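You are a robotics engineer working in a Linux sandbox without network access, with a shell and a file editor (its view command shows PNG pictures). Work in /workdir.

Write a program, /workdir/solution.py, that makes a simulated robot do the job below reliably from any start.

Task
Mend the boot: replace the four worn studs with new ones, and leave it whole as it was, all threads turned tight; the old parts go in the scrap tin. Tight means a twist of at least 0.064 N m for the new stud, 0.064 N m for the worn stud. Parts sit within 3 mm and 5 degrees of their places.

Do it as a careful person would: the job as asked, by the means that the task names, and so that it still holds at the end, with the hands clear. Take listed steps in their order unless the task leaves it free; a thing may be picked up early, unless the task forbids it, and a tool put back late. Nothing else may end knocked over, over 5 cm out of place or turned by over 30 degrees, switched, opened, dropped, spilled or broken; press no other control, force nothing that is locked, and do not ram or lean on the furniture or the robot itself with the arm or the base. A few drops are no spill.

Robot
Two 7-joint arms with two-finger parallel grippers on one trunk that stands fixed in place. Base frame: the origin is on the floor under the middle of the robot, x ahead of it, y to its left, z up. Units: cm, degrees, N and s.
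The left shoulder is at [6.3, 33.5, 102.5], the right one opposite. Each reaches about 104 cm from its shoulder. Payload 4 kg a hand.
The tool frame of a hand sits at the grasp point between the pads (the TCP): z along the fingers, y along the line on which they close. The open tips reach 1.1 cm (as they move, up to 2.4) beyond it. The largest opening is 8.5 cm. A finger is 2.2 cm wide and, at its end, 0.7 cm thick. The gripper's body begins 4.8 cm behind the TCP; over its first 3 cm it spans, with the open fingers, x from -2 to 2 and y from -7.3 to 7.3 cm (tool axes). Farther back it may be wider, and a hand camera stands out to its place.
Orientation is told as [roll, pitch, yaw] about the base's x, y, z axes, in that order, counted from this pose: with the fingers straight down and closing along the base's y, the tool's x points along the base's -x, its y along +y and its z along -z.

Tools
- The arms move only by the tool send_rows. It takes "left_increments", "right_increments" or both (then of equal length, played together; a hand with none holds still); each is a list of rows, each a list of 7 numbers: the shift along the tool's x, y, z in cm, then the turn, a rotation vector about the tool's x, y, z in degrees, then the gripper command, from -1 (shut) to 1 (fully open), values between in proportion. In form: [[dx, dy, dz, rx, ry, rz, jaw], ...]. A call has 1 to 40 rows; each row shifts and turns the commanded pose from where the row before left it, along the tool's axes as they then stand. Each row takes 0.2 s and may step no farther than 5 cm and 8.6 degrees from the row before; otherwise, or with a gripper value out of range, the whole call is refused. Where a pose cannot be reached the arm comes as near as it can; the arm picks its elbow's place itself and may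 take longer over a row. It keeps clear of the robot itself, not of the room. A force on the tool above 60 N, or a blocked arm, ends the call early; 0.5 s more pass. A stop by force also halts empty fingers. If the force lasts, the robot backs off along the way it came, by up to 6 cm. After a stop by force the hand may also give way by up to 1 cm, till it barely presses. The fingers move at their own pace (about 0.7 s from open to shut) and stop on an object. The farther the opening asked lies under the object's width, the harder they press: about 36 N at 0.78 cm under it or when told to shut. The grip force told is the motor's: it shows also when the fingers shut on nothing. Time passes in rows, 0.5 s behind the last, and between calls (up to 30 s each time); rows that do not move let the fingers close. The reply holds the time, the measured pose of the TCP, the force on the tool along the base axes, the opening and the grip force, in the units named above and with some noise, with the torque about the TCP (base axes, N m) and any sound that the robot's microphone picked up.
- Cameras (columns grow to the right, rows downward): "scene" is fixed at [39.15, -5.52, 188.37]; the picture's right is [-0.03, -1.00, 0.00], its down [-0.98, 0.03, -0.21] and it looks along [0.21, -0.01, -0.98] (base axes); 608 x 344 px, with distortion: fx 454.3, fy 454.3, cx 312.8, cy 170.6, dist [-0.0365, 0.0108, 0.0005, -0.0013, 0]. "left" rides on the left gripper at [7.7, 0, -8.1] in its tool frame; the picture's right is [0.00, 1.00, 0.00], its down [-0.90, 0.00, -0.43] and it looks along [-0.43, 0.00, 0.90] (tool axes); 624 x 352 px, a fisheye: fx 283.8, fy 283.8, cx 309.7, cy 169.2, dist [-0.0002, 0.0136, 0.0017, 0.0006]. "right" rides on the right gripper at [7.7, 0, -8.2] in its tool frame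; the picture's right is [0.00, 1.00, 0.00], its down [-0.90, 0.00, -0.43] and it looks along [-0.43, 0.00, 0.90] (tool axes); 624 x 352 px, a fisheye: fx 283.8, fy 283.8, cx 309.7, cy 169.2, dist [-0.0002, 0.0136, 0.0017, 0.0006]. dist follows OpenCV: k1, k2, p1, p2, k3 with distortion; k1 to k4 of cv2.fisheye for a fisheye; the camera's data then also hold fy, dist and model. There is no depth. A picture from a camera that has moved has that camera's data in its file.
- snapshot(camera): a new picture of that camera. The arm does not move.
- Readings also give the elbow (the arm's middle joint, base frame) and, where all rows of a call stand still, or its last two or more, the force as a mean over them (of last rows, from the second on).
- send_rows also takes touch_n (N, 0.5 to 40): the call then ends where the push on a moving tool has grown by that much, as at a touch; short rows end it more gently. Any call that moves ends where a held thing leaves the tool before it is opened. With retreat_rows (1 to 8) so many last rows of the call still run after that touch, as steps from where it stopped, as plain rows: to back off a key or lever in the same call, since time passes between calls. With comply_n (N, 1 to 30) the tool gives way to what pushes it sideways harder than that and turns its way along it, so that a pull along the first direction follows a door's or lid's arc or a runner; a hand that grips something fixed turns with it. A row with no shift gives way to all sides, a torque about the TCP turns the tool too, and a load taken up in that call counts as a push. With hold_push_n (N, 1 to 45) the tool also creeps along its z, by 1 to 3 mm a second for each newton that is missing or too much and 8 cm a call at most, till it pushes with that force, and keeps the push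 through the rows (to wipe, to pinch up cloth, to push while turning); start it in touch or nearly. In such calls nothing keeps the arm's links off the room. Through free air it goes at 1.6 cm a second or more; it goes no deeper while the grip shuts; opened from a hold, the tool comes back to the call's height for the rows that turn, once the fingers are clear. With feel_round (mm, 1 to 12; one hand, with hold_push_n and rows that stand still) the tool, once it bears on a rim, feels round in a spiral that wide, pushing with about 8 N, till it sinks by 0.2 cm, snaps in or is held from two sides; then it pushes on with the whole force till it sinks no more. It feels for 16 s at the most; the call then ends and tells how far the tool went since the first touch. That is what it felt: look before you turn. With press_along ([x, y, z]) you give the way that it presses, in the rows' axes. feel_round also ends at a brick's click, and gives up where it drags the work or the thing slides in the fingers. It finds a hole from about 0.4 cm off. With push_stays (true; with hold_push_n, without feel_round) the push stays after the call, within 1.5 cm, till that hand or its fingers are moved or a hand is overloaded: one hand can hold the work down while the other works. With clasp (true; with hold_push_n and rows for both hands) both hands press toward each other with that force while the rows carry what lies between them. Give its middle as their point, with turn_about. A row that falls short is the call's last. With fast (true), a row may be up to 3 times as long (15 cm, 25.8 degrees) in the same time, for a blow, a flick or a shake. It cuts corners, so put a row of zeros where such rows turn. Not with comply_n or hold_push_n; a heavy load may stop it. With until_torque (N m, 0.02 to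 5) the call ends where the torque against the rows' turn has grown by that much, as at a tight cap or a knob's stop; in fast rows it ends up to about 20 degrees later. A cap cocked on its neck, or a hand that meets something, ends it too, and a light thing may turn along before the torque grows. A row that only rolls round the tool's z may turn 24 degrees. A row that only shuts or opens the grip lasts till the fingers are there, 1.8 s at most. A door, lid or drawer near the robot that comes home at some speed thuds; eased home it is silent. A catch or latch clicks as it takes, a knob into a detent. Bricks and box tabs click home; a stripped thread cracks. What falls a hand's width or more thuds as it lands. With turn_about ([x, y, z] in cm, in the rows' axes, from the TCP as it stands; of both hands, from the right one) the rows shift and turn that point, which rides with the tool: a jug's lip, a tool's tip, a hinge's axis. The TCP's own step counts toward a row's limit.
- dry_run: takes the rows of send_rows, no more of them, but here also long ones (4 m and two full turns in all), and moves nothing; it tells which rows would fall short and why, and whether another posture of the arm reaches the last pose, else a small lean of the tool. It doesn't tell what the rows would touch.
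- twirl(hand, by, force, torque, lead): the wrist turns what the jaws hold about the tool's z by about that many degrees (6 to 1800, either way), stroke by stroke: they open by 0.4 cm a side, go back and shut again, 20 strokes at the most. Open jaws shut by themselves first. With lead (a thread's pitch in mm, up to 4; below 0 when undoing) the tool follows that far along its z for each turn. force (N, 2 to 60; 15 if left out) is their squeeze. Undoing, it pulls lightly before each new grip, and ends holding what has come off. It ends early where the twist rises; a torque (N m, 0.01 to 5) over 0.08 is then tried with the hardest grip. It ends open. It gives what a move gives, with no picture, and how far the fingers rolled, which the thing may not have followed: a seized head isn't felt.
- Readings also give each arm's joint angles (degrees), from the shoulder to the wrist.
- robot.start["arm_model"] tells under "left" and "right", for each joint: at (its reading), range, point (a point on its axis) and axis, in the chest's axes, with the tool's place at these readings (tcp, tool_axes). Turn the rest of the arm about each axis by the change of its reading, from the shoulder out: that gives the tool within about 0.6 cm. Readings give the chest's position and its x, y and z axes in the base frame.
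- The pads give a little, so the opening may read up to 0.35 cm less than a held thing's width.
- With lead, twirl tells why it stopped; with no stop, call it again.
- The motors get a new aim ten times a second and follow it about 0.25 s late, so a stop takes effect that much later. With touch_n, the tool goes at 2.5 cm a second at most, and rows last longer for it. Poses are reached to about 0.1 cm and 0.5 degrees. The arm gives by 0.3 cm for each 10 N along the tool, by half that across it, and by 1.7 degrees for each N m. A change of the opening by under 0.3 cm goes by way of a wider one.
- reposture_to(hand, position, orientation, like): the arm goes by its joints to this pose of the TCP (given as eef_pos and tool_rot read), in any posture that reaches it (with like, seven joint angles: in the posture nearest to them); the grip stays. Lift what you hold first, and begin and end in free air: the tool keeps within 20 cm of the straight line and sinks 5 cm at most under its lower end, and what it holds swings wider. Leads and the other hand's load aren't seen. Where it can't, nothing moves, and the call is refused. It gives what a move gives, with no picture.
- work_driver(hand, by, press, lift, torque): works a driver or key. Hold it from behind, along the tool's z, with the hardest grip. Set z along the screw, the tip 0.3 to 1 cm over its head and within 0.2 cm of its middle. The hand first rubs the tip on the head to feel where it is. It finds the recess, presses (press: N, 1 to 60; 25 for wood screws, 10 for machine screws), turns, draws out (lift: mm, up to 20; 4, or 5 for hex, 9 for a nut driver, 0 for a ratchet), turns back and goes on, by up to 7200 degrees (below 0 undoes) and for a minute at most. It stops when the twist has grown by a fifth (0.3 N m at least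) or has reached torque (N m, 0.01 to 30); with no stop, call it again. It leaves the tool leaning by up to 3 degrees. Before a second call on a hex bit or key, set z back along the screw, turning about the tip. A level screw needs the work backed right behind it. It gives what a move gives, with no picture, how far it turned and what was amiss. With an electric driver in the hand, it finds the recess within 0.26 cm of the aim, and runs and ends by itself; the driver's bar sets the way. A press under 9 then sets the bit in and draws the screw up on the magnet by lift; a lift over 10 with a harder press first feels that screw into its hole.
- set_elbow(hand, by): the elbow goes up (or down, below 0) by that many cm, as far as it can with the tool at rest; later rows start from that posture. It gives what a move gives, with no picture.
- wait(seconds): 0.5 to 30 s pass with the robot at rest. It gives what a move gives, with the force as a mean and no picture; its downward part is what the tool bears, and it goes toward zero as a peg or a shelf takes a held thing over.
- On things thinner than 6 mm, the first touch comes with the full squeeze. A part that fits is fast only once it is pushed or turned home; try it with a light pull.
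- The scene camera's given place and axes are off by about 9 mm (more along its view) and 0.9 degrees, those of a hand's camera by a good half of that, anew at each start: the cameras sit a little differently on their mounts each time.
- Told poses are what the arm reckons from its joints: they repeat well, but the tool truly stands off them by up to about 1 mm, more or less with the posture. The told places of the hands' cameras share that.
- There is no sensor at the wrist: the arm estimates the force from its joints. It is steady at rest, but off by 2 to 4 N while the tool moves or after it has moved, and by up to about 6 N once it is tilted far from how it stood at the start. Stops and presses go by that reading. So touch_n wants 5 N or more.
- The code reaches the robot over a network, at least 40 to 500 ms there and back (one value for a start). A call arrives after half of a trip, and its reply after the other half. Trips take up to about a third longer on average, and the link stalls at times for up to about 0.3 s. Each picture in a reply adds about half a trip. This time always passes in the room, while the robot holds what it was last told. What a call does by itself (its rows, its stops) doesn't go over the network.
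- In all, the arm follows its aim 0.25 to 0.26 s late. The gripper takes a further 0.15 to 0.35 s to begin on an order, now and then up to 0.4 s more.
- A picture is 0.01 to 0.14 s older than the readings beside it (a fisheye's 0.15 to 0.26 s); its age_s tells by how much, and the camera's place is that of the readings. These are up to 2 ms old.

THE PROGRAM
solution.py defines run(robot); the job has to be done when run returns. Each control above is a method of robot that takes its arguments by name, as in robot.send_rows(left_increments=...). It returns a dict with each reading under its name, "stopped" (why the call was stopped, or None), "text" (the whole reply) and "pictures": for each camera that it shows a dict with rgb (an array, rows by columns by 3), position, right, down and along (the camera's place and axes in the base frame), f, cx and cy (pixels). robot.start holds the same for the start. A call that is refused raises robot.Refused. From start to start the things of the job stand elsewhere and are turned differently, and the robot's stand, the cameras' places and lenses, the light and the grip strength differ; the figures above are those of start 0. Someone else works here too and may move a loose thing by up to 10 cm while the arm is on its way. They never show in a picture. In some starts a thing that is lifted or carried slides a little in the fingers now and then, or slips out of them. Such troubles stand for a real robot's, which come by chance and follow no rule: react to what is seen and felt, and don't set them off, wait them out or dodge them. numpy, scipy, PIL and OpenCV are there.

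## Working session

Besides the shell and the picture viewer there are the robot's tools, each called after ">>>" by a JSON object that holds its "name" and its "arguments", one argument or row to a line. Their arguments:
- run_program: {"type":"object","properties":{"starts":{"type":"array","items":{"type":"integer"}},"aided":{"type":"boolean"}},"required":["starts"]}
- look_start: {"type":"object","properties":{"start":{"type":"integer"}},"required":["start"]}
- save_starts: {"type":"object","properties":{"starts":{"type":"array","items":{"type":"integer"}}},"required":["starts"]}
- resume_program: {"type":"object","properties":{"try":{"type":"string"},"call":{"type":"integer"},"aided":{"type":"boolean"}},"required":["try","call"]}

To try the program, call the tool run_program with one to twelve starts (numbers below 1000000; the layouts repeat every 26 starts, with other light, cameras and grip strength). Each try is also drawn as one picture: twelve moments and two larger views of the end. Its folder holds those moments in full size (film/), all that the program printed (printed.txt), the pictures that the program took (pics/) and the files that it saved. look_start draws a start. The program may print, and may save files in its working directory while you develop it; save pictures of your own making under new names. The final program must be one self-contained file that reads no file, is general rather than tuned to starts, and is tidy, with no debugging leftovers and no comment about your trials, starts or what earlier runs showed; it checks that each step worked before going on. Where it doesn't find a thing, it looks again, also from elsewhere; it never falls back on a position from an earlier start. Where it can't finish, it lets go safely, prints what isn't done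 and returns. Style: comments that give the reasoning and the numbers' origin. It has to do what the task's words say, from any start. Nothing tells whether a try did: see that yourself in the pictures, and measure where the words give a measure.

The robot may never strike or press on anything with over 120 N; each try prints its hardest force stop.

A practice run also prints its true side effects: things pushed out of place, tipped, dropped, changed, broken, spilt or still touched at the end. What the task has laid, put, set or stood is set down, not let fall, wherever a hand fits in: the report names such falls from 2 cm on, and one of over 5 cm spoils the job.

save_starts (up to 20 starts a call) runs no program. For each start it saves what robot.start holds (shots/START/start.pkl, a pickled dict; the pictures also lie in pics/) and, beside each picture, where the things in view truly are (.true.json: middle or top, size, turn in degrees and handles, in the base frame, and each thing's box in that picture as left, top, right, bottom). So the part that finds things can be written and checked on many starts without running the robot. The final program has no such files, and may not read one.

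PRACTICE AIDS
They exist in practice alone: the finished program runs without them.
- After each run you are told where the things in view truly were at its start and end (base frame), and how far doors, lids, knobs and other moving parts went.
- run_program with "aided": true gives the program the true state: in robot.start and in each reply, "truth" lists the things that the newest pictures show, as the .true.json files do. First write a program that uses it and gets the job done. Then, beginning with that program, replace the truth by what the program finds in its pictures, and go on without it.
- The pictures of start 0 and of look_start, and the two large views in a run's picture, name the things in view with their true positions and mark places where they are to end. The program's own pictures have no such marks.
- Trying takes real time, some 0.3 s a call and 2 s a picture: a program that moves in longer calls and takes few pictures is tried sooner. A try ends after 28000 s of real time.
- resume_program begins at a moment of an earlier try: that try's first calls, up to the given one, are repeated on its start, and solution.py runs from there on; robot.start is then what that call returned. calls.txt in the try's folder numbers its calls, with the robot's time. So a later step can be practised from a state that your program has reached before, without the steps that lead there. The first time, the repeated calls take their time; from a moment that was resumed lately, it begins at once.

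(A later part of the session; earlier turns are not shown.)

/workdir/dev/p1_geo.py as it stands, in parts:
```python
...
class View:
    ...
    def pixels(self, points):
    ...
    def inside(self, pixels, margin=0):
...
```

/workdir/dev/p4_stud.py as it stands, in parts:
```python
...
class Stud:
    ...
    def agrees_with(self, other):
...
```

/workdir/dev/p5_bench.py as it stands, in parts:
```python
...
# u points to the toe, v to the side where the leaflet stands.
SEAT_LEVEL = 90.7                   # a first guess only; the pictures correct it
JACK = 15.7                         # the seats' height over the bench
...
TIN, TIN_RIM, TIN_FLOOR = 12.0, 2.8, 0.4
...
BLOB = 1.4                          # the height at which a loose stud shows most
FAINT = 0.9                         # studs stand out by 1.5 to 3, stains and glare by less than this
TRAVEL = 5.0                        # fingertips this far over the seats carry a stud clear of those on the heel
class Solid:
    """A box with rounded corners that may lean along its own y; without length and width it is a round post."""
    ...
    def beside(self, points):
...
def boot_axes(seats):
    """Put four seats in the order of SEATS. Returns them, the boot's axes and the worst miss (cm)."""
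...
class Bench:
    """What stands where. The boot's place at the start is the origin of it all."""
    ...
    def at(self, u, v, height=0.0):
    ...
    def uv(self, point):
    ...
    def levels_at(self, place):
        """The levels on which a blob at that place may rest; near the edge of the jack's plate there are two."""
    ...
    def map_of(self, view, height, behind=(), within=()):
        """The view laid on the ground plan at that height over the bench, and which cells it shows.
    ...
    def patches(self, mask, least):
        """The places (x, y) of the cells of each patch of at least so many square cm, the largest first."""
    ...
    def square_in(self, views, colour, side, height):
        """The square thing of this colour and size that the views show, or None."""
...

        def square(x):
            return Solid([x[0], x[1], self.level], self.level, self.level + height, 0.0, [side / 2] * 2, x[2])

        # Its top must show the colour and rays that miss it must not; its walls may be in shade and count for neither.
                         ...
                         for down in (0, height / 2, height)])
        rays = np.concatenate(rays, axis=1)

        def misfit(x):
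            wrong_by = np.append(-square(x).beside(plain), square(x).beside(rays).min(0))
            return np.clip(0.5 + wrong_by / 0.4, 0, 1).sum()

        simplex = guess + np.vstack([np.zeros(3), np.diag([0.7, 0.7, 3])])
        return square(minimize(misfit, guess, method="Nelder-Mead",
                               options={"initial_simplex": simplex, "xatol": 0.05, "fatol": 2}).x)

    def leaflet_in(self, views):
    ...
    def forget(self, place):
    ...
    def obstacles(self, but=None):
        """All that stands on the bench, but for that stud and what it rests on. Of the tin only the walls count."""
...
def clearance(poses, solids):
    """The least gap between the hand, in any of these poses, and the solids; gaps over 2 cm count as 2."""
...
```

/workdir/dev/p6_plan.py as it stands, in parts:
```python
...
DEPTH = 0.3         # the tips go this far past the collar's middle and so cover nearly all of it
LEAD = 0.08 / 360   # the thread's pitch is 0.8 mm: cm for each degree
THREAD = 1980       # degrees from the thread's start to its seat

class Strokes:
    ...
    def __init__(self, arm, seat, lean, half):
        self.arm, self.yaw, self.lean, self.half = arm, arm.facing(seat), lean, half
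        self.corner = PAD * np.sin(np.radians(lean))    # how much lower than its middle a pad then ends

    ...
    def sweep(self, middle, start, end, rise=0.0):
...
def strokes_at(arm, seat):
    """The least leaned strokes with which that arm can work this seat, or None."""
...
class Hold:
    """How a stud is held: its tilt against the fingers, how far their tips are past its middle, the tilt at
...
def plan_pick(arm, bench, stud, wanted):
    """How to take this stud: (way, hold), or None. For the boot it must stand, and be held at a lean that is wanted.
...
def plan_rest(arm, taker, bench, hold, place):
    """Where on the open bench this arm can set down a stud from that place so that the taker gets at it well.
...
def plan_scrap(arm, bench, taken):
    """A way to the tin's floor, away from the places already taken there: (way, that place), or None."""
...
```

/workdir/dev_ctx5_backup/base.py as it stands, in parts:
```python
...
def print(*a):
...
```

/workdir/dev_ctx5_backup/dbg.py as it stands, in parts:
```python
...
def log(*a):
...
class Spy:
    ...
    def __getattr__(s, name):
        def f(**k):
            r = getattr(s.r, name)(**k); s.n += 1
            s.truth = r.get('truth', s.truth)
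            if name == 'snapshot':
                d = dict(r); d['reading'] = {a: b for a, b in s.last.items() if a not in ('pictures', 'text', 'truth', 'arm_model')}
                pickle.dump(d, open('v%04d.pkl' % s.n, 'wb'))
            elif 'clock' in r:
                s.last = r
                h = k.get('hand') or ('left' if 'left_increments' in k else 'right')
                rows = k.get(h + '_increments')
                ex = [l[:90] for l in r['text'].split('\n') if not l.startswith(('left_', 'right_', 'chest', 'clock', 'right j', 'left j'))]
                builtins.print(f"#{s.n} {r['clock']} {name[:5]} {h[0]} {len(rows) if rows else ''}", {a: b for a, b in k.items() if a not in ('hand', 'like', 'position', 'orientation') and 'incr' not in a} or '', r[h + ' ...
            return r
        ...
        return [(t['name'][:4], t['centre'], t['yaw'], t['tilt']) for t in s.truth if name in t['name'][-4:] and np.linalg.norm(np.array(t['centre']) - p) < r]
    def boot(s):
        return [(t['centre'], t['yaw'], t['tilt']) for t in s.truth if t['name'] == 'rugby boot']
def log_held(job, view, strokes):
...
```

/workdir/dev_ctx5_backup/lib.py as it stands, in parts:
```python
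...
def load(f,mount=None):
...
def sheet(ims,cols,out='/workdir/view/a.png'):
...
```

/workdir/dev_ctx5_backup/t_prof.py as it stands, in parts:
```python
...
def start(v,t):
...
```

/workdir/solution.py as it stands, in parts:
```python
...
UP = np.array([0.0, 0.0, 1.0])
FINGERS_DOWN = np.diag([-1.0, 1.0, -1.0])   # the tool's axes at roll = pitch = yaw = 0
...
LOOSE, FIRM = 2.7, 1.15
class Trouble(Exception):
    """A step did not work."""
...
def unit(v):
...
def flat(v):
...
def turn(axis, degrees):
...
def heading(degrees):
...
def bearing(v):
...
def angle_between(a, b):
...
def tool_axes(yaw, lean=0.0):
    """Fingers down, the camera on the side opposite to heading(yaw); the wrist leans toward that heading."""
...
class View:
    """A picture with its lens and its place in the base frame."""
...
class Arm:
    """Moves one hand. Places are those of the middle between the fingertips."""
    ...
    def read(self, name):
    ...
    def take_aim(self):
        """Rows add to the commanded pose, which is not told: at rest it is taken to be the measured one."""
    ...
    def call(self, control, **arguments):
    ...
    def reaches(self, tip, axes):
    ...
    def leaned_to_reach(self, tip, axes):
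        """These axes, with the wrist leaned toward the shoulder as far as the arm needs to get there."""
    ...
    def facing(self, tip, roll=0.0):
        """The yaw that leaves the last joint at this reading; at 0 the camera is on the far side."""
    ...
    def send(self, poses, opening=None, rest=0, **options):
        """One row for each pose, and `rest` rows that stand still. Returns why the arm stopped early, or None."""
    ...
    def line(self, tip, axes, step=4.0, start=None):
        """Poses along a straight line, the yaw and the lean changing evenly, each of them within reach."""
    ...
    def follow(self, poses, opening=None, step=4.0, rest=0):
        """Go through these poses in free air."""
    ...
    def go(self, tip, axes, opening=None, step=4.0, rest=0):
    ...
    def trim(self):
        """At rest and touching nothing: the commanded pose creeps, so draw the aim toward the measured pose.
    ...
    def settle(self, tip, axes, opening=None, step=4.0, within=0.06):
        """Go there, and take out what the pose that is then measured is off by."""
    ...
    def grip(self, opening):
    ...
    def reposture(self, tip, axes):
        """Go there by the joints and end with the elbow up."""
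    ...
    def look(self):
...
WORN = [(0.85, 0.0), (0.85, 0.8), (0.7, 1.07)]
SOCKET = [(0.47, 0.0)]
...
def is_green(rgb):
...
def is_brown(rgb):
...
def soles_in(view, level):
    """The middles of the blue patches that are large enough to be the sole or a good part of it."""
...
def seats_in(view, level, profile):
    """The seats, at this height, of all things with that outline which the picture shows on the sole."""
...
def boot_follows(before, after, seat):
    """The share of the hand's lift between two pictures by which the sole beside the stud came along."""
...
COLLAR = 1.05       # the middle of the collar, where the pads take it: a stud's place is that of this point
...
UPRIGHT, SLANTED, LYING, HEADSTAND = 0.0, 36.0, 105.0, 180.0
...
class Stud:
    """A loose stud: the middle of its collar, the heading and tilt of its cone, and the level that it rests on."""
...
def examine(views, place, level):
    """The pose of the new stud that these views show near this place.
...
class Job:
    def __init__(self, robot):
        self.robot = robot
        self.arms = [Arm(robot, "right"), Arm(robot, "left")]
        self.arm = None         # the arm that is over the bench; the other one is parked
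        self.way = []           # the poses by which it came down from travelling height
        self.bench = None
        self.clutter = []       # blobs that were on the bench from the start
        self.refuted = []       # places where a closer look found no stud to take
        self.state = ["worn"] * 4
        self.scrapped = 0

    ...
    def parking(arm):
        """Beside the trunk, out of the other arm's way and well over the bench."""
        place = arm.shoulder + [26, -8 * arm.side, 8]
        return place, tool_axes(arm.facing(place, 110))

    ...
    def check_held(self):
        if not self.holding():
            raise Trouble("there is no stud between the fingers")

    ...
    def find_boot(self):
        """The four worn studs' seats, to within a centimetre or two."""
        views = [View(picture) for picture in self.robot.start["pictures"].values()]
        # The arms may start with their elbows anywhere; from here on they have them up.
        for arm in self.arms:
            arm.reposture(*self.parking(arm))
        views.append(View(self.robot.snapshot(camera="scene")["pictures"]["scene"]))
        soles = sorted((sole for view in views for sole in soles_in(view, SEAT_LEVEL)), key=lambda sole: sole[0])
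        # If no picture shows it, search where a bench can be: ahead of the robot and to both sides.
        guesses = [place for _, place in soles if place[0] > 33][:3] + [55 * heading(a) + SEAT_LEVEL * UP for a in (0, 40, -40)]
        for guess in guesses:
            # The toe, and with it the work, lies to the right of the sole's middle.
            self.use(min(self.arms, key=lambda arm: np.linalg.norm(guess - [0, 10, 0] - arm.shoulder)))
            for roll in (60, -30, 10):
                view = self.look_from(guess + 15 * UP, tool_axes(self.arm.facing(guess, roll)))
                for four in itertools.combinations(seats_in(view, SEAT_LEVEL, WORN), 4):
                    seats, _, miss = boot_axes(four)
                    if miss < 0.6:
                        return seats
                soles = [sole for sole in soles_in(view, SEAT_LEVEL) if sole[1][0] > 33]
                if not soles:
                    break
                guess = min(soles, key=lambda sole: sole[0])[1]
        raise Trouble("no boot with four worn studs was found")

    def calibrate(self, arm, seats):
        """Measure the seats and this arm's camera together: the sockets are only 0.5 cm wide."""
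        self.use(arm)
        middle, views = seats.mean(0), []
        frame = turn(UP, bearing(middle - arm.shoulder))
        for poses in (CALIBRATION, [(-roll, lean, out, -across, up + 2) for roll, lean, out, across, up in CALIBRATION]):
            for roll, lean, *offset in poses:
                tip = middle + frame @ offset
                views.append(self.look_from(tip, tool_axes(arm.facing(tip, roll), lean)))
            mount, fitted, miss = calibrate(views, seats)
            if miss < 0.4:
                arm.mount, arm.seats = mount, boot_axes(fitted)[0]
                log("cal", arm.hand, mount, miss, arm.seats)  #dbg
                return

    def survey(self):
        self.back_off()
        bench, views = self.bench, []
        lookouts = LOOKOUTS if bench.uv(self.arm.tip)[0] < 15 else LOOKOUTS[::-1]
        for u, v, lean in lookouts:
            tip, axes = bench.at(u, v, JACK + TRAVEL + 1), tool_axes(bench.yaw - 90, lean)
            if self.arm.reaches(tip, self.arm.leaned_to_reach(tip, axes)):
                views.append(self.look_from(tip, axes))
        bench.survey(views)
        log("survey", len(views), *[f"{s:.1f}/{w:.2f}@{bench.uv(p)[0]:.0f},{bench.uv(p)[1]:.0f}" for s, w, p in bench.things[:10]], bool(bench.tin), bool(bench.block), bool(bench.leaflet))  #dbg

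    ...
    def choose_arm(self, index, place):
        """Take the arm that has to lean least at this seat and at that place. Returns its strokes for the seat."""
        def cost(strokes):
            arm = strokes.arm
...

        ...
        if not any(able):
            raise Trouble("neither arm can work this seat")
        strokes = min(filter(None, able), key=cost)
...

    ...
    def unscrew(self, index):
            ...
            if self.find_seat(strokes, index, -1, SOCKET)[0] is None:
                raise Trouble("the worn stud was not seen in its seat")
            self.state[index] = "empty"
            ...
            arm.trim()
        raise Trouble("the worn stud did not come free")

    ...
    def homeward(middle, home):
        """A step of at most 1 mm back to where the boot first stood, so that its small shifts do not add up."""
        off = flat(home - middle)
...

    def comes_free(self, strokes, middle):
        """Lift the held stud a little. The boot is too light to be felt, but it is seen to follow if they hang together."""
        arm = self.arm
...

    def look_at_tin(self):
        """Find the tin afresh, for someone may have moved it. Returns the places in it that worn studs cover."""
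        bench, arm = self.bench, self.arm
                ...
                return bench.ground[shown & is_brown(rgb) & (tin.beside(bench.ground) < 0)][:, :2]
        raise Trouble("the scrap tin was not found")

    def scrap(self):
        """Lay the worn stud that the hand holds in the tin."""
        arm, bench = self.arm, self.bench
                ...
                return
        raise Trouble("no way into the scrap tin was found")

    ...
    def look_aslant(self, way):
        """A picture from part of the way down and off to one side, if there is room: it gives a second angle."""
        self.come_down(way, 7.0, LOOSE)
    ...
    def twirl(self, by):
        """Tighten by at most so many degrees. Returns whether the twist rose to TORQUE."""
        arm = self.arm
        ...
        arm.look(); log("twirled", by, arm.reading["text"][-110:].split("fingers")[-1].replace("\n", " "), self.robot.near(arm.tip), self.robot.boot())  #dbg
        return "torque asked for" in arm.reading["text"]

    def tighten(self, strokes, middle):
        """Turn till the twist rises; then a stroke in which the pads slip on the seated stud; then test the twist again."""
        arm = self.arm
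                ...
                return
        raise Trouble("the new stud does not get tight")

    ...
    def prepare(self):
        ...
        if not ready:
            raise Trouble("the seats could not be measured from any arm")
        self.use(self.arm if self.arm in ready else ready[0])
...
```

```bash
cd /workdir; python3 - <<'E'
p='/workdir/dev/p5_bench.py'; s=open(p).read()
s=s.replace('''        def square(x):
            return Solid([x[0], x[1], self.level], self.level, self.level + height, 0.0, [side / 2] * 2, x[2])
''','''        def square(x, margin=0.0):
            return Solid([x[0], x[1], self.level], self.level, self.level + height, margin, [side / 2] * 2, x[2])
''')
s=s.replace('''        return square(minimize(misfit, guess, method="Nelder-Mead",
                               options={"initial_simplex": simplex, "xatol": 0.05, "fatol": 2}).x)
''','''        fit = minimize(misfit, guess, method="Nelder-Mead", options={"initial_simplex": simplex, "xatol": 0.05, "fatol": 2})
        return square(fit.x, margin=0.2)
''')
open(p,'w').write(s)
E
cat > dev/p7_job.py <<'E'


# ---------------------------------------------------------------- the job

# Poses round the worn studs that pin a camera's mount down: roll, lean, and cm outward, across and up.
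CALIBRATION = [(110, 0, -4, 3, 7), (60, 20, -3, 0, 5), (0, 0, -4, -3, 4),
               (0, 25, -3, 0, 4), (-60, 0, -5, 0, 8), (-110, -20, -4, 0, 5)]
# Lookouts round the boot from which the whole bench and the sole are seen: u, v and lean.
LOOKOUTS = [(4, -17, 0), (-16, -16, 0), (-28, -2, 10), (-12, 9, 12), (-4, -3, 0), (8, 9, 12), (28, 8, 12), (28, -10, 0)]
# Twice the 0.064 N m that counts as tight, since the wrist only estimates its twist.
TORQUE = 0.13
SEAT_NAMES = ["near middle", "far middle", "near toe", "far toe"]


class Job:

    def __init__(self, robot):
        self.robot = robot
        # A picture that shows nothing of use can upset a fit; like any mishap that calls for another go.
        self.mishaps = Trouble, robot.Refused, ValueError, cv2.error
        self.arms = [Arm(robot, "right"), Arm(robot, "left")]
        self.arm = None         # the arm that is over the bench; the other one is parked
        self.way = []           # the poses by which it came down from travelling height
        self.load = None        # how it holds a loose stud, if it does
        self.bench = None
        self.clutter = []       # blobs that were on the bench from the start
        self.refuted = []       # places where a closer look found no stud to take
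        self.undone = [0] * 4   # degrees by which each worn stud has been turned out
        self.driven = [0] * 4   # and each new one in
        self.scrapped = 0

    # -- getting about

    @staticmethod
    def parking(arm):
        """Beside the trunk, out of the other arm's way and well over the bench."""
        place = arm.shoulder + [26, -8 * arm.side, 8]
        return place, tool_axes(arm.facing(place, 110))

    def use(self, arm):
        if self.arm not in (None, arm):
            self.back_off()
            self.arm.go(*self.parking(self.arm))
        self.arm = arm

    def rise(self, height):
        """Back along the way by which the hand came down, till it is so high over its end."""
        higher = [pose for pose in self.way[::-1] if self.arm.tip[2] + 0.3 < pose[0][2] < self.way[-1][0][2] + height]
        if higher:
            self.arm.follow(higher)

    def back_off(self):
        """Up to travelling height: back along the hand's way or, from the boot, straight up."""
        tip, axes = self.arm.aim
        if self.way:
            self.rise(np.inf)
        elif self.bench and tip[2] < self.bench.origin[2] + TRAVEL - 1:
            self.arm.go(flat(tip) + (self.bench.origin[2] + TRAVEL) * UP, axes)
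        self.way = []

    def come_down(self, way, height, opening=None):
        """Along that way till the hand is so high over its end; by a short cut if it is low already and that is clear."""
        arm = self.arm
        upper = [pose for pose in way if pose[0][2] >= way[-1][0][2] + height - 0.01] or way[:1]
        cut = arm.line(*upper[-1], 1.5) if self.way else []
        # A held stud hangs up to 1.5 cm beyond the tips.
        swept = cut + [(tip - 1.5 * UP, axes) for tip, axes in cut if self.load]
        if len(cut) == 1 or cut and clearance(swept, self.bench.obstacles()) > 0.3 and all(arm.reaches(*pose) for pose in cut):
            upper = upper[-1:]
        else:
            self.back_off()
            arm.go(*way[0], opening)
        self.way = way
        arm.follow(upper, opening, rest=2)

    def look_from(self, tip, axes):
        self.arm.go(tip, axes, rest=2)
        return self.arm.look()

    def close(self):
        self.arm.grip(FIRM)
        self.check_held()

    def holding(self):
        # A stud reads 1.7 to 1.8 cm between the pads, or up to 2.1 if it is caught aslant.
        return self.arm.opening <= FIRM and self.arm.width > FIRM + 0.25

    def check_held(self):
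        if not self.holding():
            raise Trouble("there is no stud between the fingers")

    def let_go(self):
        self.arm.send([], LOOSE, rest=2)
        self.load = None

    # -- finding things

    def find_boot(self):
        """The four worn studs' seats, to within a centimetre or two."""
        views = [View(picture) for picture in self.robot.start["pictures"].values()]
        # The arms may start with their elbows anywhere; from here on they have them up.
        for arm in self.arms:
            arm.reposture(*self.parking(arm))
        self.arm = None
        views.append(View(self.robot.snapshot(camera="scene")["pictures"]["scene"]))
        soles = sorted((sole for view in views for sole in soles_in(view, SEAT_LEVEL)), key=lambda sole: sole[0])
        # If no picture shows it, search where a bench can be: ahead of the robot and to both sides.
        guesses = [place for _, place in soles if place[0] > 33][:3] + [55 * heading(a) + SEAT_LEVEL * UP for a in (0, 40, -40)]
        for guess in guesses:
            # The toe, and with it the work, lies to the right of the sole's middle.
            self.use(min(self.arms, key=lambda arm: np.linalg.norm(guess - [0, 10, 0] - arm.shoulder)))
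            for roll in (60, -30, 10):
                view = self.look_from(guess + 15 * UP, tool_axes(self.arm.facing(guess, roll)))
                for four in itertools.combinations(seats_in(view, SEAT_LEVEL, WORN), 4):
                    seats, _, miss = boot_axes(four)
                    if miss < 0.6:
                        return seats
                soles = [sole for sole in soles_in(view, SEAT_LEVEL) if sole[1][0] > 33]
                if not soles:
                    break
                guess = min(soles, key=lambda sole: sole[0])[1]
        raise Trouble("no boot with four worn studs was found")

    def calibrate(self, arm, seats):
        """Measure the seats and this arm's camera together: the sockets are only 0.5 cm wide."""
        self.use(arm)
        middle, views = seats.mean(0), []
        frame = turn(UP, bearing(middle - arm.shoulder))
        for poses in (CALIBRATION, [(-roll, lean, out, -across, up + 2) for roll, lean, out, across, up in CALIBRATION]):
            for roll, lean, *offset in poses:
                tip = middle + frame @ offset
                axes = arm.leaned_to_reach(tip, tool_axes(arm.facing(tip, roll), lean))
                if arm.reaches(tip, axes):
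                    views.append(self.look_from(tip, axes))
            mount, fitted, miss = calibrate(views, seats)
            log("cal", arm.hand, len(views), mount, miss, fitted)  #dbg
            if miss < 0.4 and len(views) >= 5:
                arm.mount, arm.seats = mount, boot_axes(fitted)[0]
                return

    def survey(self):
        self.back_off()
        bench, views = self.bench, []
        lookouts = LOOKOUTS if bench.uv(self.arm.tip)[0] < 15 else LOOKOUTS[::-1]
        for u, v, lean in lookouts:
            tip, axes = bench.at(u, v, JACK + TRAVEL + 1), tool_axes(bench.yaw - 90, lean)
            if self.arm.reaches(tip, self.arm.leaned_to_reach(tip, axes)):
                views.append(self.look_from(tip, axes))
        bench.survey(views)
        log("survey", len(views), *[f"{s:.1f}/{w:.2f}@{bench.uv(p)[0]:.0f},{bench.uv(p)[1]:.0f}" + "^" * int(p[2] > bench.level + 2) for s, w, p in sorted(bench.things, key=lambda t: -t[0]) if -21 < bench.uv(p)[0] < 44 and bench.uv(p)[1] < 17][:9], bool(bench.tin), bool(bench.block), bool(bench.leaflet))  #dbg

    def likeliest(self, worn):
        """The place of the blob that is most likely a loose stud of that kind."""
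        def near(place, others):
            return sum(np.linalg.norm(place - other) < 1.5 for other in others)

        ranked = []
        for strength, warm, place in self.bench.things:
            u, v = self.bench.uv(place)
            # Steel on the block or the sole takes on their colour, so there it tells nothing.
            raised = place[2] > self.bench.level + BLOB + 0.5
            # The new studs start on the bench round the jack and the block; farther off are polish tins and daubers.
            old = near(place, self.clutter) and (worn or raised or u < -21 or not -16 < v < 14.5)
            if raised or (warm > 0.09) == worn:
                ranked.append((min(strength, 2.5) - 2 * old - 0.3 * raised - 0.8 * near(place, self.refuted), place))
        if not ranked:
            raise Trouble(f"no loose {'worn' if worn else 'new'} stud was found")
        return max(ranked, key=lambda thing: thing[0])[1]

    def strokes_for(self, index, place):
        """The strokes for this seat, by the arm that has to lean least there and at that place."""
        def cost(strokes):
            arm = strokes.arm
            lean = angle_between(arm.leaned_to_reach(place, FINGERS_DOWN)[:, 2], -UP)
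            return 2 * strokes.lean + lean + (0 if arm is self.arm else 8)

        able = [strokes_at(arm, arm.seats[index]) for arm in self.arms if arm.seats is not None]
        if not any(able):
            raise Trouble("neither arm can work this seat")
        return min(filter(None, able), key=cost)

    def over_seat(self, strokes, index, share):
        """Pictures from over a seat, one pose after another. The hand stands back, so that the camera looks past its load."""
        self.use(strokes.arm)
        self.back_off()
        home = self.arm.seats[index]
        axes = strokes.pose(home, share)[1]
        for back, side in ((1.5, 0), (3, 3), (3, -3)):
            yield self.look_from(home + (TRAVEL - 0.5) * UP - back * flat(axes[:, 0]) + side * axes[:, 1], axes)

    def find_seat(self, strokes, index, share, profile, raised=0.0):
        """Where the worn stud or the socket of that seat is now, or None: the boot has some play on its jack."""
        home = strokes.arm.seats[index]
        for view in self.over_seat(strokes, index, share):
            self.robot.view = view  #dbg
            for seat in seats_in(view, home[2] + raised, profile):
                if np.linalg.norm(flat(seat - home)) < 1.5:
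                    log("seat", index, seat - home, self.robot.boot())  #dbg
                    return seat - raised * UP
        return None

    # -- loose studs

    def plan_for(self, stud, taker, wanted):
        """How to take a stud: (arm, way, hold). If the arm that needs it cannot, the other one is to pass it on."""
        for arm in sorted(self.arms, key=lambda arm: arm is not taker):
            plan = arm.seats is not None and plan_pick(arm, self.bench, stud, wanted if arm is taker else ())
            if plan:
                return arm, *plan
        raise Trouble("no way to the stud is clear")

    def inspect(self, stud, levels, taker, wanted):
        """Come down over where a stud is thought to be, till its pose is known: (stud, way, hold)."""
        bench, place, views, agreed = self.bench, stud.middle, [], False
        for _ in range(6):
            arm, way, hold = self.plan_for(stud, taker, wanted)
            if arm is self.arm and agreed:
                return stud, way, hold
            if arm is not self.arm or not views:
                self.use(arm)
                views = [self.look_aslant(way)]
            self.come_down(way, 2.4, LOOSE)
            views = views[-2:] + [arm.look()]
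            # Each arm has its own small error in height.
            fits = [(bench.worn_stud if stud.worn else examine)(views, place, level + arm.seats[0, 2] - bench.origin[2])
                    for level in levels]
            seen = min(fits, key=lambda fit: fit.doubt)
            log("seen", seen.middle, seen.tilt, seen.toward, [round(float(f.doubt), 2) for f in fits], self.robot.near(seen.middle))  #dbg
            if seen.doubt > 0.6:
                raise Trouble("no stud is there")
            stud, agreed = seen, seen.agrees_with(stud)
        raise Trouble("the pictures of the stud do not agree")

    def look_aslant(self, way):
        """A picture from part of the way down and off to one side, if there is room: it gives a second angle."""
        self.come_down(way, 6.5, LOOSE)
        arm, solids = self.arm, self.bench.obstacles()
        tip, axes = arm.aim
        for back, side in ((4, 4), (4, -4), (0, 5), (0, -5), (4, 0)):
            aside = tip - back * flat(axes[:, 0]) + side * flat(axes[:, 1])
            if arm.reaches(aside, axes) and clearance(arm.line(aside, axes, 1.5), solids) > 0.8:
                view = self.look_from(aside, axes)
                arm.go(tip, axes)
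                return view
        return arm.look()

    def pick(self, way, hold):
        self.come_down(way, 2.4, LOOSE)
        for pose in way[-2:]:
            self.arm.settle(*pose, gently=True)
        self.close()
        self.load = hold
        self.rise(7.0)
        self.check_held()

    def set_down(self, way):
        arm, (tip, axes) = self.arm, way[-1]
        self.come_down(way, 4.5)
        self.check_held()
        arm.follow([pose for pose in way if tip[2] + 1.4 < pose[0][2] < arm.tip[2] - 0.3] or [arm.aim])
        arm.settle(tip + 0.4 * UP, axes, gently=True)
        # 1 mm past where it should touch: the arm gives by that much for 3 N.
        arm.send([(tip + z * UP, axes) for z in (0.25, 0.1, 0.0, -0.1)], rest=2)
        self.let_go()
        self.rise(7.0)

    def put_aside(self):
        """Set the held stud down on the open bench."""
        plan = plan_rest(self.arm, self.arm, self.bench, self.load, self.arm.tip)
        if not plan:
            raise Trouble("there is no room to set the stud down")
        self.set_down(plan[0])

    def fetch(self, index=None):
        """Get a loose stud into the hand: a worn one, or a new one in line with the strokes for that seat.

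        Returns those strokes.
        """
        bench, worn, stud, strokes = self.bench, index is None, None, None
        taker, wanted = self.arm, (0,)
        for _ in range(16):
            try:
                if stud is None:
                    self.survey()
                    place = self.likeliest(worn)
                    levels = bench.levels_at(place)
                    stud = Stud(place, levels[0], worn=worn)
                    if not worn:
                        strokes = self.strokes_for(index, place)
                        taker, wanted = strokes.arm, (strokes.lean,)
                stud, way, hold = self.inspect(stud, levels, taker, wanted)
                log("pick", self.arm.hand, bench.uv(stud.middle), hold.tilt, hold.sideways, hold.depth, hold.rest, hold.ready, clearance(way, bench.obstacles(stud)))  #dbg
                bench.forget(stud.middle)
                rest = hold.ready or plan_rest(self.arm, taker, bench, hold, stud.middle)
                if not rest:
                    raise Trouble("there is no room to set the stud down")
                self.pick(way, hold)
                if hold.ready:
                    return strokes
                self.set_down(rest[0])
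                log("rested", bench.uv(rest[1].middle))  #dbg
                stud, levels = rest[1], [bench.level]
                stud.worn = worn
                bench.things.append((2 * FAINT, 0.0, flat(stud.middle) + (bench.level + BLOB) * UP))
            except self.mishaps as mishap:
                log("TROUBLE", repr(mishap)[:150], self.robot.where())  #dbg
                if stud and not self.load:
                    self.refuted.append(flat(stud.middle) + (stud.level + BLOB) * UP)
                stud = None
                self.recover()
        raise Trouble(f"no loose {'worn' if worn else 'new'} stud could be taken")

    # -- the worn studs

    def unscrew(self, index):
        """Turn a worn stud out and lift it off."""
        bench = self.bench
        strokes = self.strokes_for(index, bench.tin.middle + 2 * UP)
        arm, home = strokes.arm, strokes.arm.seats[index]
        arm.grip(LOOSE)
        seat = self.find_seat(strokes, index, -1, WORN, LEAD * min(self.undone[index], THREAD))
        if seat is None:
            if self.find_seat(strokes, index, -1, SOCKET) is None:
                raise Trouble("the worn stud was not seen in its seat")
            bench.state[index] = "empty"
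            return

        def grip_at(seat):
            # At first the tips end 0.17 cm over the socket's boss; the stud stands 1.07 cm over it.
            return seat + (0.17 + DEPTH + strokes.corner + LEAD * min(self.undone[index], THREAD)) * UP

        arm.settle(*strokes.pose(grip_at(seat) + 1.5 * UP, -1))
        arm.settle(*strokes.pose(grip_at(seat), -1), gently=True)
        for _ in range(int(1.5 * THREAD / strokes.whole)):
            self.close()
            seat = self.homeward(seat, home)
            strokes.sweep(grip_at(seat), -1, 1, LEAD * strokes.whole)
            self.undone[index] += strokes.whole
            if self.undone[index] >= THREAD + 80 and self.comes_free(seat):
                bench.state[index], self.load = "empty", Hold(-strokes.lean, DEPTH)
                self.back_off()
                log("out", index, self.undone[index], arm.width, self.robot.boot())  #dbg
                return
            arm.grip(LOOSE)
            strokes.sweep(grip_at(seat), 1, -1)
            arm.trim()
        raise Trouble("the worn stud did not come free")

    @staticmethod
    def homeward(seat, home):
        """A step of at most 1 mm back to where the boot first stood, so that its small shifts do not add up."""
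        off = flat(home - seat)
        return seat + unit(off) * min(0.1, np.linalg.norm(off))

    def comes_free(self, seat):
        """Lift the held stud a little. The boot is too light to be felt, but it is seen to follow if they hang together."""
        arm = self.arm
        before = arm.look()
        arm.send([(arm.aim[0] + 0.25 * k * UP, arm.aim[1]) for k in (1, 2)], rest=2)
        self.check_held()
        follows = boot_follows(before, arm.look(), seat)
        log("follows", follows, self.robot.near(seat))  #dbg
        if follows > 0.35:
            arm.send([(arm.aim[0] - 0.25 * k * UP, arm.aim[1]) for k in (1, 2)], rest=1)
        return follows <= 0.35

    def look_at_tin(self):
        """Find the tin afresh, for someone may have moved it. Returns the places in it that worn studs cover."""
        bench, arm = self.bench, self.arm
        self.back_off()
        for roll, out in ((0, -3), (50, -5), (-50, 0), (None, 0)):
            if roll is None:
                self.survey()
            tip = bench.tin.middle + (JACK + TRAVEL) * UP + out * unit(flat(bench.tin.middle - arm.shoulder))
            view = self.look_from(tip, tool_axes(arm.facing(tip, roll or 0), 10))
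            tin = bench.square_in([view], is_green, TIN, TIN_RIM)
            if tin:
                bench.tin = tin
                rgb, shown = bench.map_of(view, TIN_FLOOR + 0.8, bench.boot)
                return bench.ground[shown & is_brown(rgb) & (tin.beside(bench.ground) < 0)][:, :2]
        raise Trouble("the scrap tin was not found")

    def tin_surrounds(self, spot):
        """Whether the tin is still round that spot. Its floor may glare, so the outline of its green is what counts."""
        rgb, shown = self.bench.map_of(self.arm.look(), TIN_RIM / 2)
        green = self.bench.patches(is_green(rgb) & shown, 3)
        return bool(green) and cv2.pointPolygonTest(cv2.convexHull(np.vstack(green)), spot[:2].tolist(), True) > 1

    def scrap(self):
        """Lay the worn stud that the hand holds in the tin."""
        arm, bench = self.arm, self.bench
        for _ in range(4):
            taken = self.look_at_tin()
            self.check_held()
            plan = plan_scrap(arm, bench, taken)
            log("tin", bench.uv(bench.tin.middle), len(taken) * bench.CELL ** 2, plan and angle_between(plan[0][-1][1][:, 2], -UP))  #dbg
            if not plan:
                continue
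            way, spot = plan
            self.come_down(way, TIN_RIM)
            if self.tin_surrounds(spot):
                arm.follow([pose for pose in way if pose[0][2] < arm.tip[2] - 0.3], gently=True)
                self.check_held()
                self.let_go()
                self.scrapped += 1
                arm.look(); log("scrapped", self.robot.near(arm.tip, r=12))  #dbg
                self.back_off()
                return
        raise Trouble("no way into the scrap tin was found")

    def remove(self, index):
        """Take that worn stud off the boot and see to it that it ends in the tin, even if it slips on the way."""
        if self.bench.state[index] == "worn":
            self.unscrew(index)
        while self.scrapped < 4 - self.bench.state.count("worn"):
            if not self.load:
                # Seen from above, a worn stud covers some 3 square cm.
                if len(self.look_at_tin()) * self.bench.CELL ** 2 > 3.0 * (self.scrapped + 0.6):
                    self.scrapped += 1
                    continue
                self.fetch()
            self.scrap()

    # -- the new studs

    def insert(self, index):
        """Fetch a new stud and stand it in that socket. Returns the strokes and the seat, with the stud still held."""
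        strokes = self.fetch(index)
        arm, seat = self.arm, self.find_seat(strokes, index, 1, SOCKET)
        self.check_held()
        self.bench.state[index], self.driven[index] = "loose", 0
        if seat is None:
            raise Trouble("the socket was not seen empty")
        log_held(self, self.robot.view, strokes)  #dbg
        # The stem's foot meets the thread 0.1 cm under the rim; 0.15 cm farther the arm presses with 2 to 4 N.
        middle = seat + (COLLAR - 0.25) * UP
        arm.settle(*strokes.pose(middle + 0.7 * UP, 1))
        arm.send([strokes.pose(middle + z * UP, 1) for z in (0.5, 0.35, 0.2, 0.1, 0.0)], rest=2)
        arm.look(); log("placed", arm.tip - seat, arm.read("contact_force"), self.robot.near(seat), self.robot.boot())  #dbg
        self.load = None
        self.check_held()
        return strokes, seat

    def take_up(self, index):
        """After a mishap: grip the new stud that stands in this seat and return (strokes, seat), or None if none does."""
        strokes = self.strokes_for(index, self.bench.seats[index])
        arm, home = strokes.arm, strokes.arm.seats[index]
        arm.grip(LOOSE)
        if self.find_seat(strokes, index, 1, SOCKET) is not None:
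            return None
        views = [next(self.over_seat(strokes, index, share)) for share in (1, 0, -1)]
        stud = examine(views, home, home[2] - 0.2 - LEAD * min(self.driven[index], THREAD))
        log("take_up", stud.middle - home, stud.tilt, stud.doubt, self.robot.near(home))  #dbg
        if stud.tilt != UPRIGHT or stud.doubt > 0.7 or np.linalg.norm(flat(stud.middle - home)) > 0.7:
            return None
        seat = flat(stud.middle) + home[2] * UP
        middle = self.drive_grip(strokes, index, seat)
        arm.go(*strokes.pose(seat + TRAVEL * UP, 1))
        arm.settle(*strokes.pose(middle + 2.3 * UP, 1))
        arm.settle(*strokes.pose(middle, 1), gently=True)
        self.close()
        return strokes, seat

    def drive_grip(self, strokes, index, seat):
        """Where to grip a new stud as it goes in: at its collar, but with the tips 0.25 cm clear of the boss."""
        return seat + max(COLLAR - 0.25 - LEAD * self.driven[index], 0.25 + DEPTH + strokes.corner) * UP

    def drive(self, strokes, index, seat):
        """Turn the held stud nearly home. Own strokes are quick, but do not feel the seat.

        The twirl does, but only with the fingers in line with the stud; so leaned strokes
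        go all the way, and their pads slip on the stud once it is seated.
        """
        arm = self.arm
        far = THREAD + 300 if strokes.lean else THREAD - 160
        while self.driven[index] < far:
            # For the first turns it is pressed down a little, so that the thread catches.
            press = 0.05 if 0 < self.driven[index] < 600 else 0.0
            if self.driven[index] > 600:
                seat = self.homeward(seat, arm.seats[index])
            strokes.sweep(self.drive_grip(strokes, index, seat) - press * UP, 1, -1, -LEAD * strokes.whole)
            self.driven[index] += strokes.whole
            arm.grip(LOOSE)
            if self.driven[index] < 500 or self.driven[index] >= far: arm.look(); log("turned", self.driven[index], self.robot.near(seat), self.robot.boot())  #dbg
            more = self.driven[index] < far
            strokes.sweep(self.drive_grip(strokes, index, seat), -1, 1 if more else 0.3)
            arm.trim()
            if more:
                self.close()
        return seat

    def twirl(self, by):
        """Tighten by at most so many degrees. Returns whether the twist rose to TORQUE."""
        arm = self.arm
        arm.call("twirl", hand=arm.hand, by=by, force=15, torque=TORQUE, lead=3600 * LEAD)
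        arm.take_aim()
        arm.opening = LOOSE
        arm.look(); log("twirled", by, arm.reading["text"][-110:].split("fingers")[-1].replace("\n", " "), self.robot.near(arm.tip), self.robot.boot())  #dbg
        return "torque asked for" in arm.reading["text"]

    def tighten(self, strokes, middle):
        """Turn till the twist rises; then a stroke in which the pads slip on the seated stud; then test the twist again."""
        arm = self.arm
        for _ in range(4):
            rose = strokes.lean or self.twirl(600)
            arm.settle(*strokes.pose(middle, 40 / strokes.half), LOOSE)
            self.close()
            strokes.sweep(middle, 40 / strokes.half, -20 / strokes.half)
            arm.grip(LOOSE)
            arm.look(); log("slipped", self.robot.near(arm.tip), self.robot.boot())  #dbg
            if rose and self.twirl(40):
                return
        raise Trouble("the new stud does not get tight")

    def fit(self, index):
        """Put a new stud into that seat and turn it tight."""
        state = self.bench.state
        if state[index] == "worn":
            raise Trouble("the worn stud is still there")
        grasp = state[index] == "loose" and self.take_up(index)
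        if not grasp:
            state[index] = "empty"
        strokes, seat = grasp or self.insert(index)
        seat = self.drive(strokes, index, seat)
        self.tighten(strokes, self.drive_grip(strokes, index, seat))
        state[index] = "tight"
        self.back_off()

    # -- all of it

    def prepare(self):
        seats = self.find_boot()
        for arm in sorted(self.arms, key=lambda arm: any(strokes_at(arm, seat) for seat in seats) + (arm is self.arm) / 2):
            # An arm that is too far from the boot to work it may still have to pass a stud on.
            if np.linalg.norm(flat(seats.mean(0) - arm.shoulder)) < arm.reach + 15:
                self.calibrate(arm, seats)
        ready = [arm for arm in self.arms if arm.seats is not None]
        if not ready:
            raise Trouble("the seats could not be measured from any arm")
        self.use(self.arm if self.arm in ready else ready[0])
        bench = self.bench = Bench(self.arm.seats)
        for arm in sorted(ready, key=lambda arm: arm is not self.arm):
            self.use(arm)
            self.survey()
            self.clutter += [place for _, _, place in bench.things]
            if bench.tin:
                return
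        raise Trouble("the scrap tin was not found")

    def recover(self):
        """After a mishap: end with an empty hand at travelling height, and drop nothing on the way."""
        if not self.arm:
            return
        self.arm.take_aim()
        if self.load and self.holding():
            self.back_off()
            self.put_aside()
        self.let_go()
        self.back_off()

    def persist(self, name, step, *arguments):
        """Try a step up to six times. Returns whether it worked."""
        for attempt in range(6):
            try:
                if attempt:
                    self.recover()
                step(*arguments)
                return True
            except self.mishaps as mishap:
                log("TROUBLE", name, repr(mishap)[:150], self.robot.where())  #dbg
                print(f"{name}: {mishap}")
        self.leave()
        return False

    def leave(self):
        """Let go safely and park the arm."""
        for _ in range(3):
            try:
                self.recover()
                self.use(None)
                return
            except self.mishaps as mishap:
                print(f"Clearing away: {mishap}")

    def report(self):
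        if not self.bench:
            print("Not done: no stud has been changed.")
            return
        words = {"worn": "still has its worn stud", "empty": "has no stud", "loose": "has a stud that is not tight"}
        faults = [f"the {name} seat {words[state]}" for name, state in zip(SEAT_NAMES, self.bench.state) if state != "tight"]
        if self.scrapped < 4:
            faults.append(f"only {self.scrapped} of the worn studs are in the tin")
        print("Not done: " + "; ".join(faults) + "." if faults else "Done: four new studs are tight, four worn ones in the tin.")


def run(robot):
    robot = Spy(robot)  #dbg
    job = Job(robot)
    try:
        if job.persist("Finding the boot", job.prepare):
            # The leaflet's order: the middle pair before the toe pair, all worn studs out before the new ones go in.
            for index, name in enumerate(SEAT_NAMES):
                job.persist(f"Removing the {name} stud", job.remove, index)
            for index, name in enumerate(SEAT_NAMES):
                job.persist(f"Fitting the {name} stud", job.fit, index)
    finally:
        job.leave()
        job.report()
E
python3 - <<'E'
p='/workdir/dev/p6_plan.py'; s=open(p).read()
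s=s.replace("THREAD = 1980       # degrees from the thread's start to its seat","THREAD = 2070       # degrees from the thread's start to its seat")
s=s.replace("self.arm, self.yaw, self.lean, self.half = arm, arm.facing(seat), lean, half","self.arm, self.yaw, self.lean, self.half, self.whole = arm, arm.facing(seat), lean, half, 2 * half")
open(p,'w').write(s)
p='/workdir/dev/dbg.py'; s=open(p).read()
s=s.replace("    def boot(s):","""    def where(s):
        import traceback, sys
        return '<'.join(f.name for f in traceback.extract_tb(sys.exc_info()[2])[::-1][:5]), s.last['clock'], s.n
    def boot(s):""")
open(p,'w').write(s)
E
cat > dev/build.sh <<'E'
#!/bin/bash
# build.sh final | dev [test.py]
cd /workdir
if [ "$1" = final ]; then cat dev/p[0-9]_*.py | grep -v '#dbg$' > solution.py
else cat dev/p[0-9]_*.py dev/dbg.py $2 > solution.py; fi
python3 -c "import ast;ast.parse(open('/workdir/solution.py').read())"; python3 -m pyflakes solution.py 2>/dev/null | head
E
dev/build.sh dev; ls view | head -30
```

```text
a.png
b.png
m_left_0.png
m_left_1.png
m_right_0.png
m_right_1.png
m_scene_0.png
m_scene_1.png
```

```bash
cd /workdir; cat > dev/t1.py <<'E'
exec(open('/workdir/dev/lib.py').read())
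best=[]
for f in glob.glob('runs/0*/v*.pkl')+glob.glob('runs/008*/[ks]*.pkl'):
    if hash(f)%3: continue
    try: d=pickle.load(open(f,'rb')); (h,p),=d['pictures'].items()
    except Exception: continue
    for t in d.get('truth',[]):
        if t['name']=='stud leaflet' and 'box' in t:
            rgb=p['rgb']; b=t['box']; a=(rgb[max(b[1],0):b[3],max(b[0],0):b[2]].min(-1)>150).sum(); best.append((a,f))
best.sort(reverse=True); print(best[:4])
ims=[]
for a,f in best[:2]:
    d=pickle.load(open(f,'rb')); (h,p),=d['pictures'].items(); ims.append(p['rgb'][...,::-1].copy())
sheet(ims,2)
E
python3 dev/t1.py; cat start0/pics/000_scene.json | head -c 600
```

```text
[]
{"position": [39.15, -5.52, 188.37], "right": [-0.0304, -0.9995, 0.0], "down": [-0.9772, 0.0297, -0.21], "along": [0.2099, -0.0064, -0.9777], "f": 454.3, "cx": 312.8, "cy": 170.6, "fy": 454.3, "dist": [-0.0365, 0.0108, 0.0005, -0.0013, 0], "model": "radial", "age_s": 0.069}Traceback (most recent call last):
  File "/workdir/dev/t1.py", line 14, in <module>
    sheet(ims,2)
    ~~~~~^^^^^^^
  File "<string>", line 18, in sheet
IndexError: list index out of range
```

View /workdir/view/a.png

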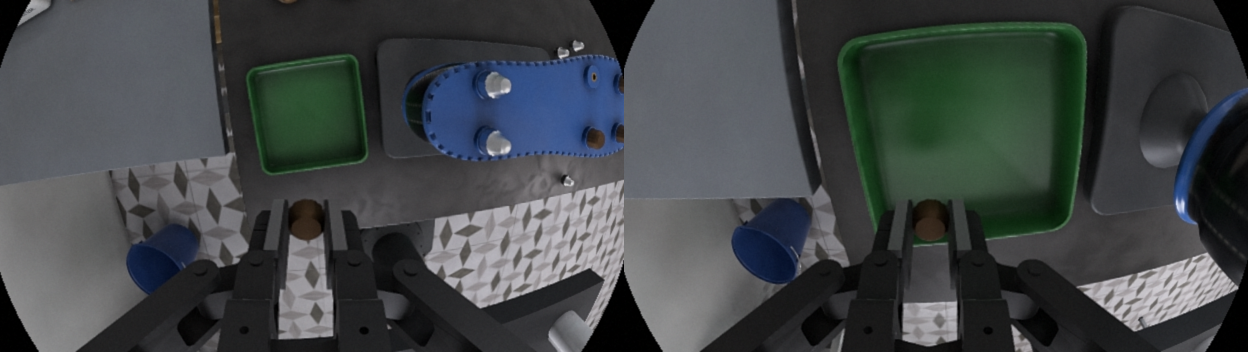

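```bash
cd /workdir; cat > dev/t1.py <<'E'
exec(open('/workdir/dev/lib.py').read())
best=[]
for f in glob.glob('runs/00*/*.pkl')+glob.glob('runs/01[03]*/v000*.pkl'):
    try: d=pickle.load(open(f,'rb')); P=d['pictures']
    except Exception: continue
    for h,p in P.items():
      for t in d.get('truth',[]):
        if t['name']=='stud leaflet':
            v=View(p); c=np.array(t['centre']); px=v.pixels(c)
            if v.inside(px,70): best.append((np.linalg.norm(c-v.place),f,h))
best.sort(); print(best[:4])
ims=[]
for a,f,h in best[:2]:
    d=pickle.load(open(f,'rb')); ims.append(cv2.resize(d['pictures'][h]['rgb'][...,::-1].copy(),(624,352)))
if ims: sheet(ims,2)
E
python3 dev/t1.py; ls runs | head -30; ls pics | head
```

```text
[(np.float64(95.38234218134927), 'runs/008_start22/end.pkl', 'scene'), (np.float64(98.62051865610931), 'runs/008_start19/end.pkl', 'scene'), (np.float64(100.33362895858996), 'runs/008_start12/end.pkl', 'scene'), (np.float64(101.59615593121623), 'runs/008_start1/end.pkl', 'scene')]
002_start1
004_start0
005_start0
006_start0
007_start0
007_start12
007_start20
007_start9
008_start1
008_start12
008_start14
008_start16
008_start19
008_start2
008_start22
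008_start3
008_start4
008_start6
008_start7
008_start8
009_start0
009_start16
009_start44
010_start0
010_start14
010_start15
010_start16
010_start2
010_start9
011_start0
```

```bash
cd /workdir; cat > dev/t1.py <<'E'
import glob,cv2,numpy as np
best=[]
for f in glob.glob('shots/*/pics/*_[lr]*.png')+glob.glob('runs/00[2-7]*/pics/*_[lr]*.png'):
    im=cv2.imread(f)
    if im is None or im.shape[1]!=624: continue
    w=(im.min(-1)>150).astype(np.uint8); w=cv2.morphologyEx(w,cv2.MORPH_CLOSE,np.ones((5,5)))
    n,l,st,_=cv2.connectedComponentsWithStats(w)
    for i in range(1,n):
        if st[i,4]>6000:
            g=cv2.cvtColor(im,cv2.COLOR_BGR2GRAY); best.append((int(((np.abs(cv2.Laplacian(g,cv2.CV_32F))>40)&(l==i)).sum()),f))
best.sort(reverse=True); print(best[:6])
cv2.imwrite('view/a.png',np.vstack([np.hstack([cv2.imread(f) for _,f in best[i:i+2]]) for i in (0,2)]))
E
python3 dev/t1.py
```

```text
[(7010, 'shots/25/pics/000_right.png'), (5579, 'shots/44/pics/000_right.png'), (4296, 'runs/006_start0/pics/070_right.png'), (4270, 'shots/7/pics/000_right.png'), (4128, 'shots/18/pics/000_right.png'), (4043, 'shots/4/pics/000_left.png')]
```

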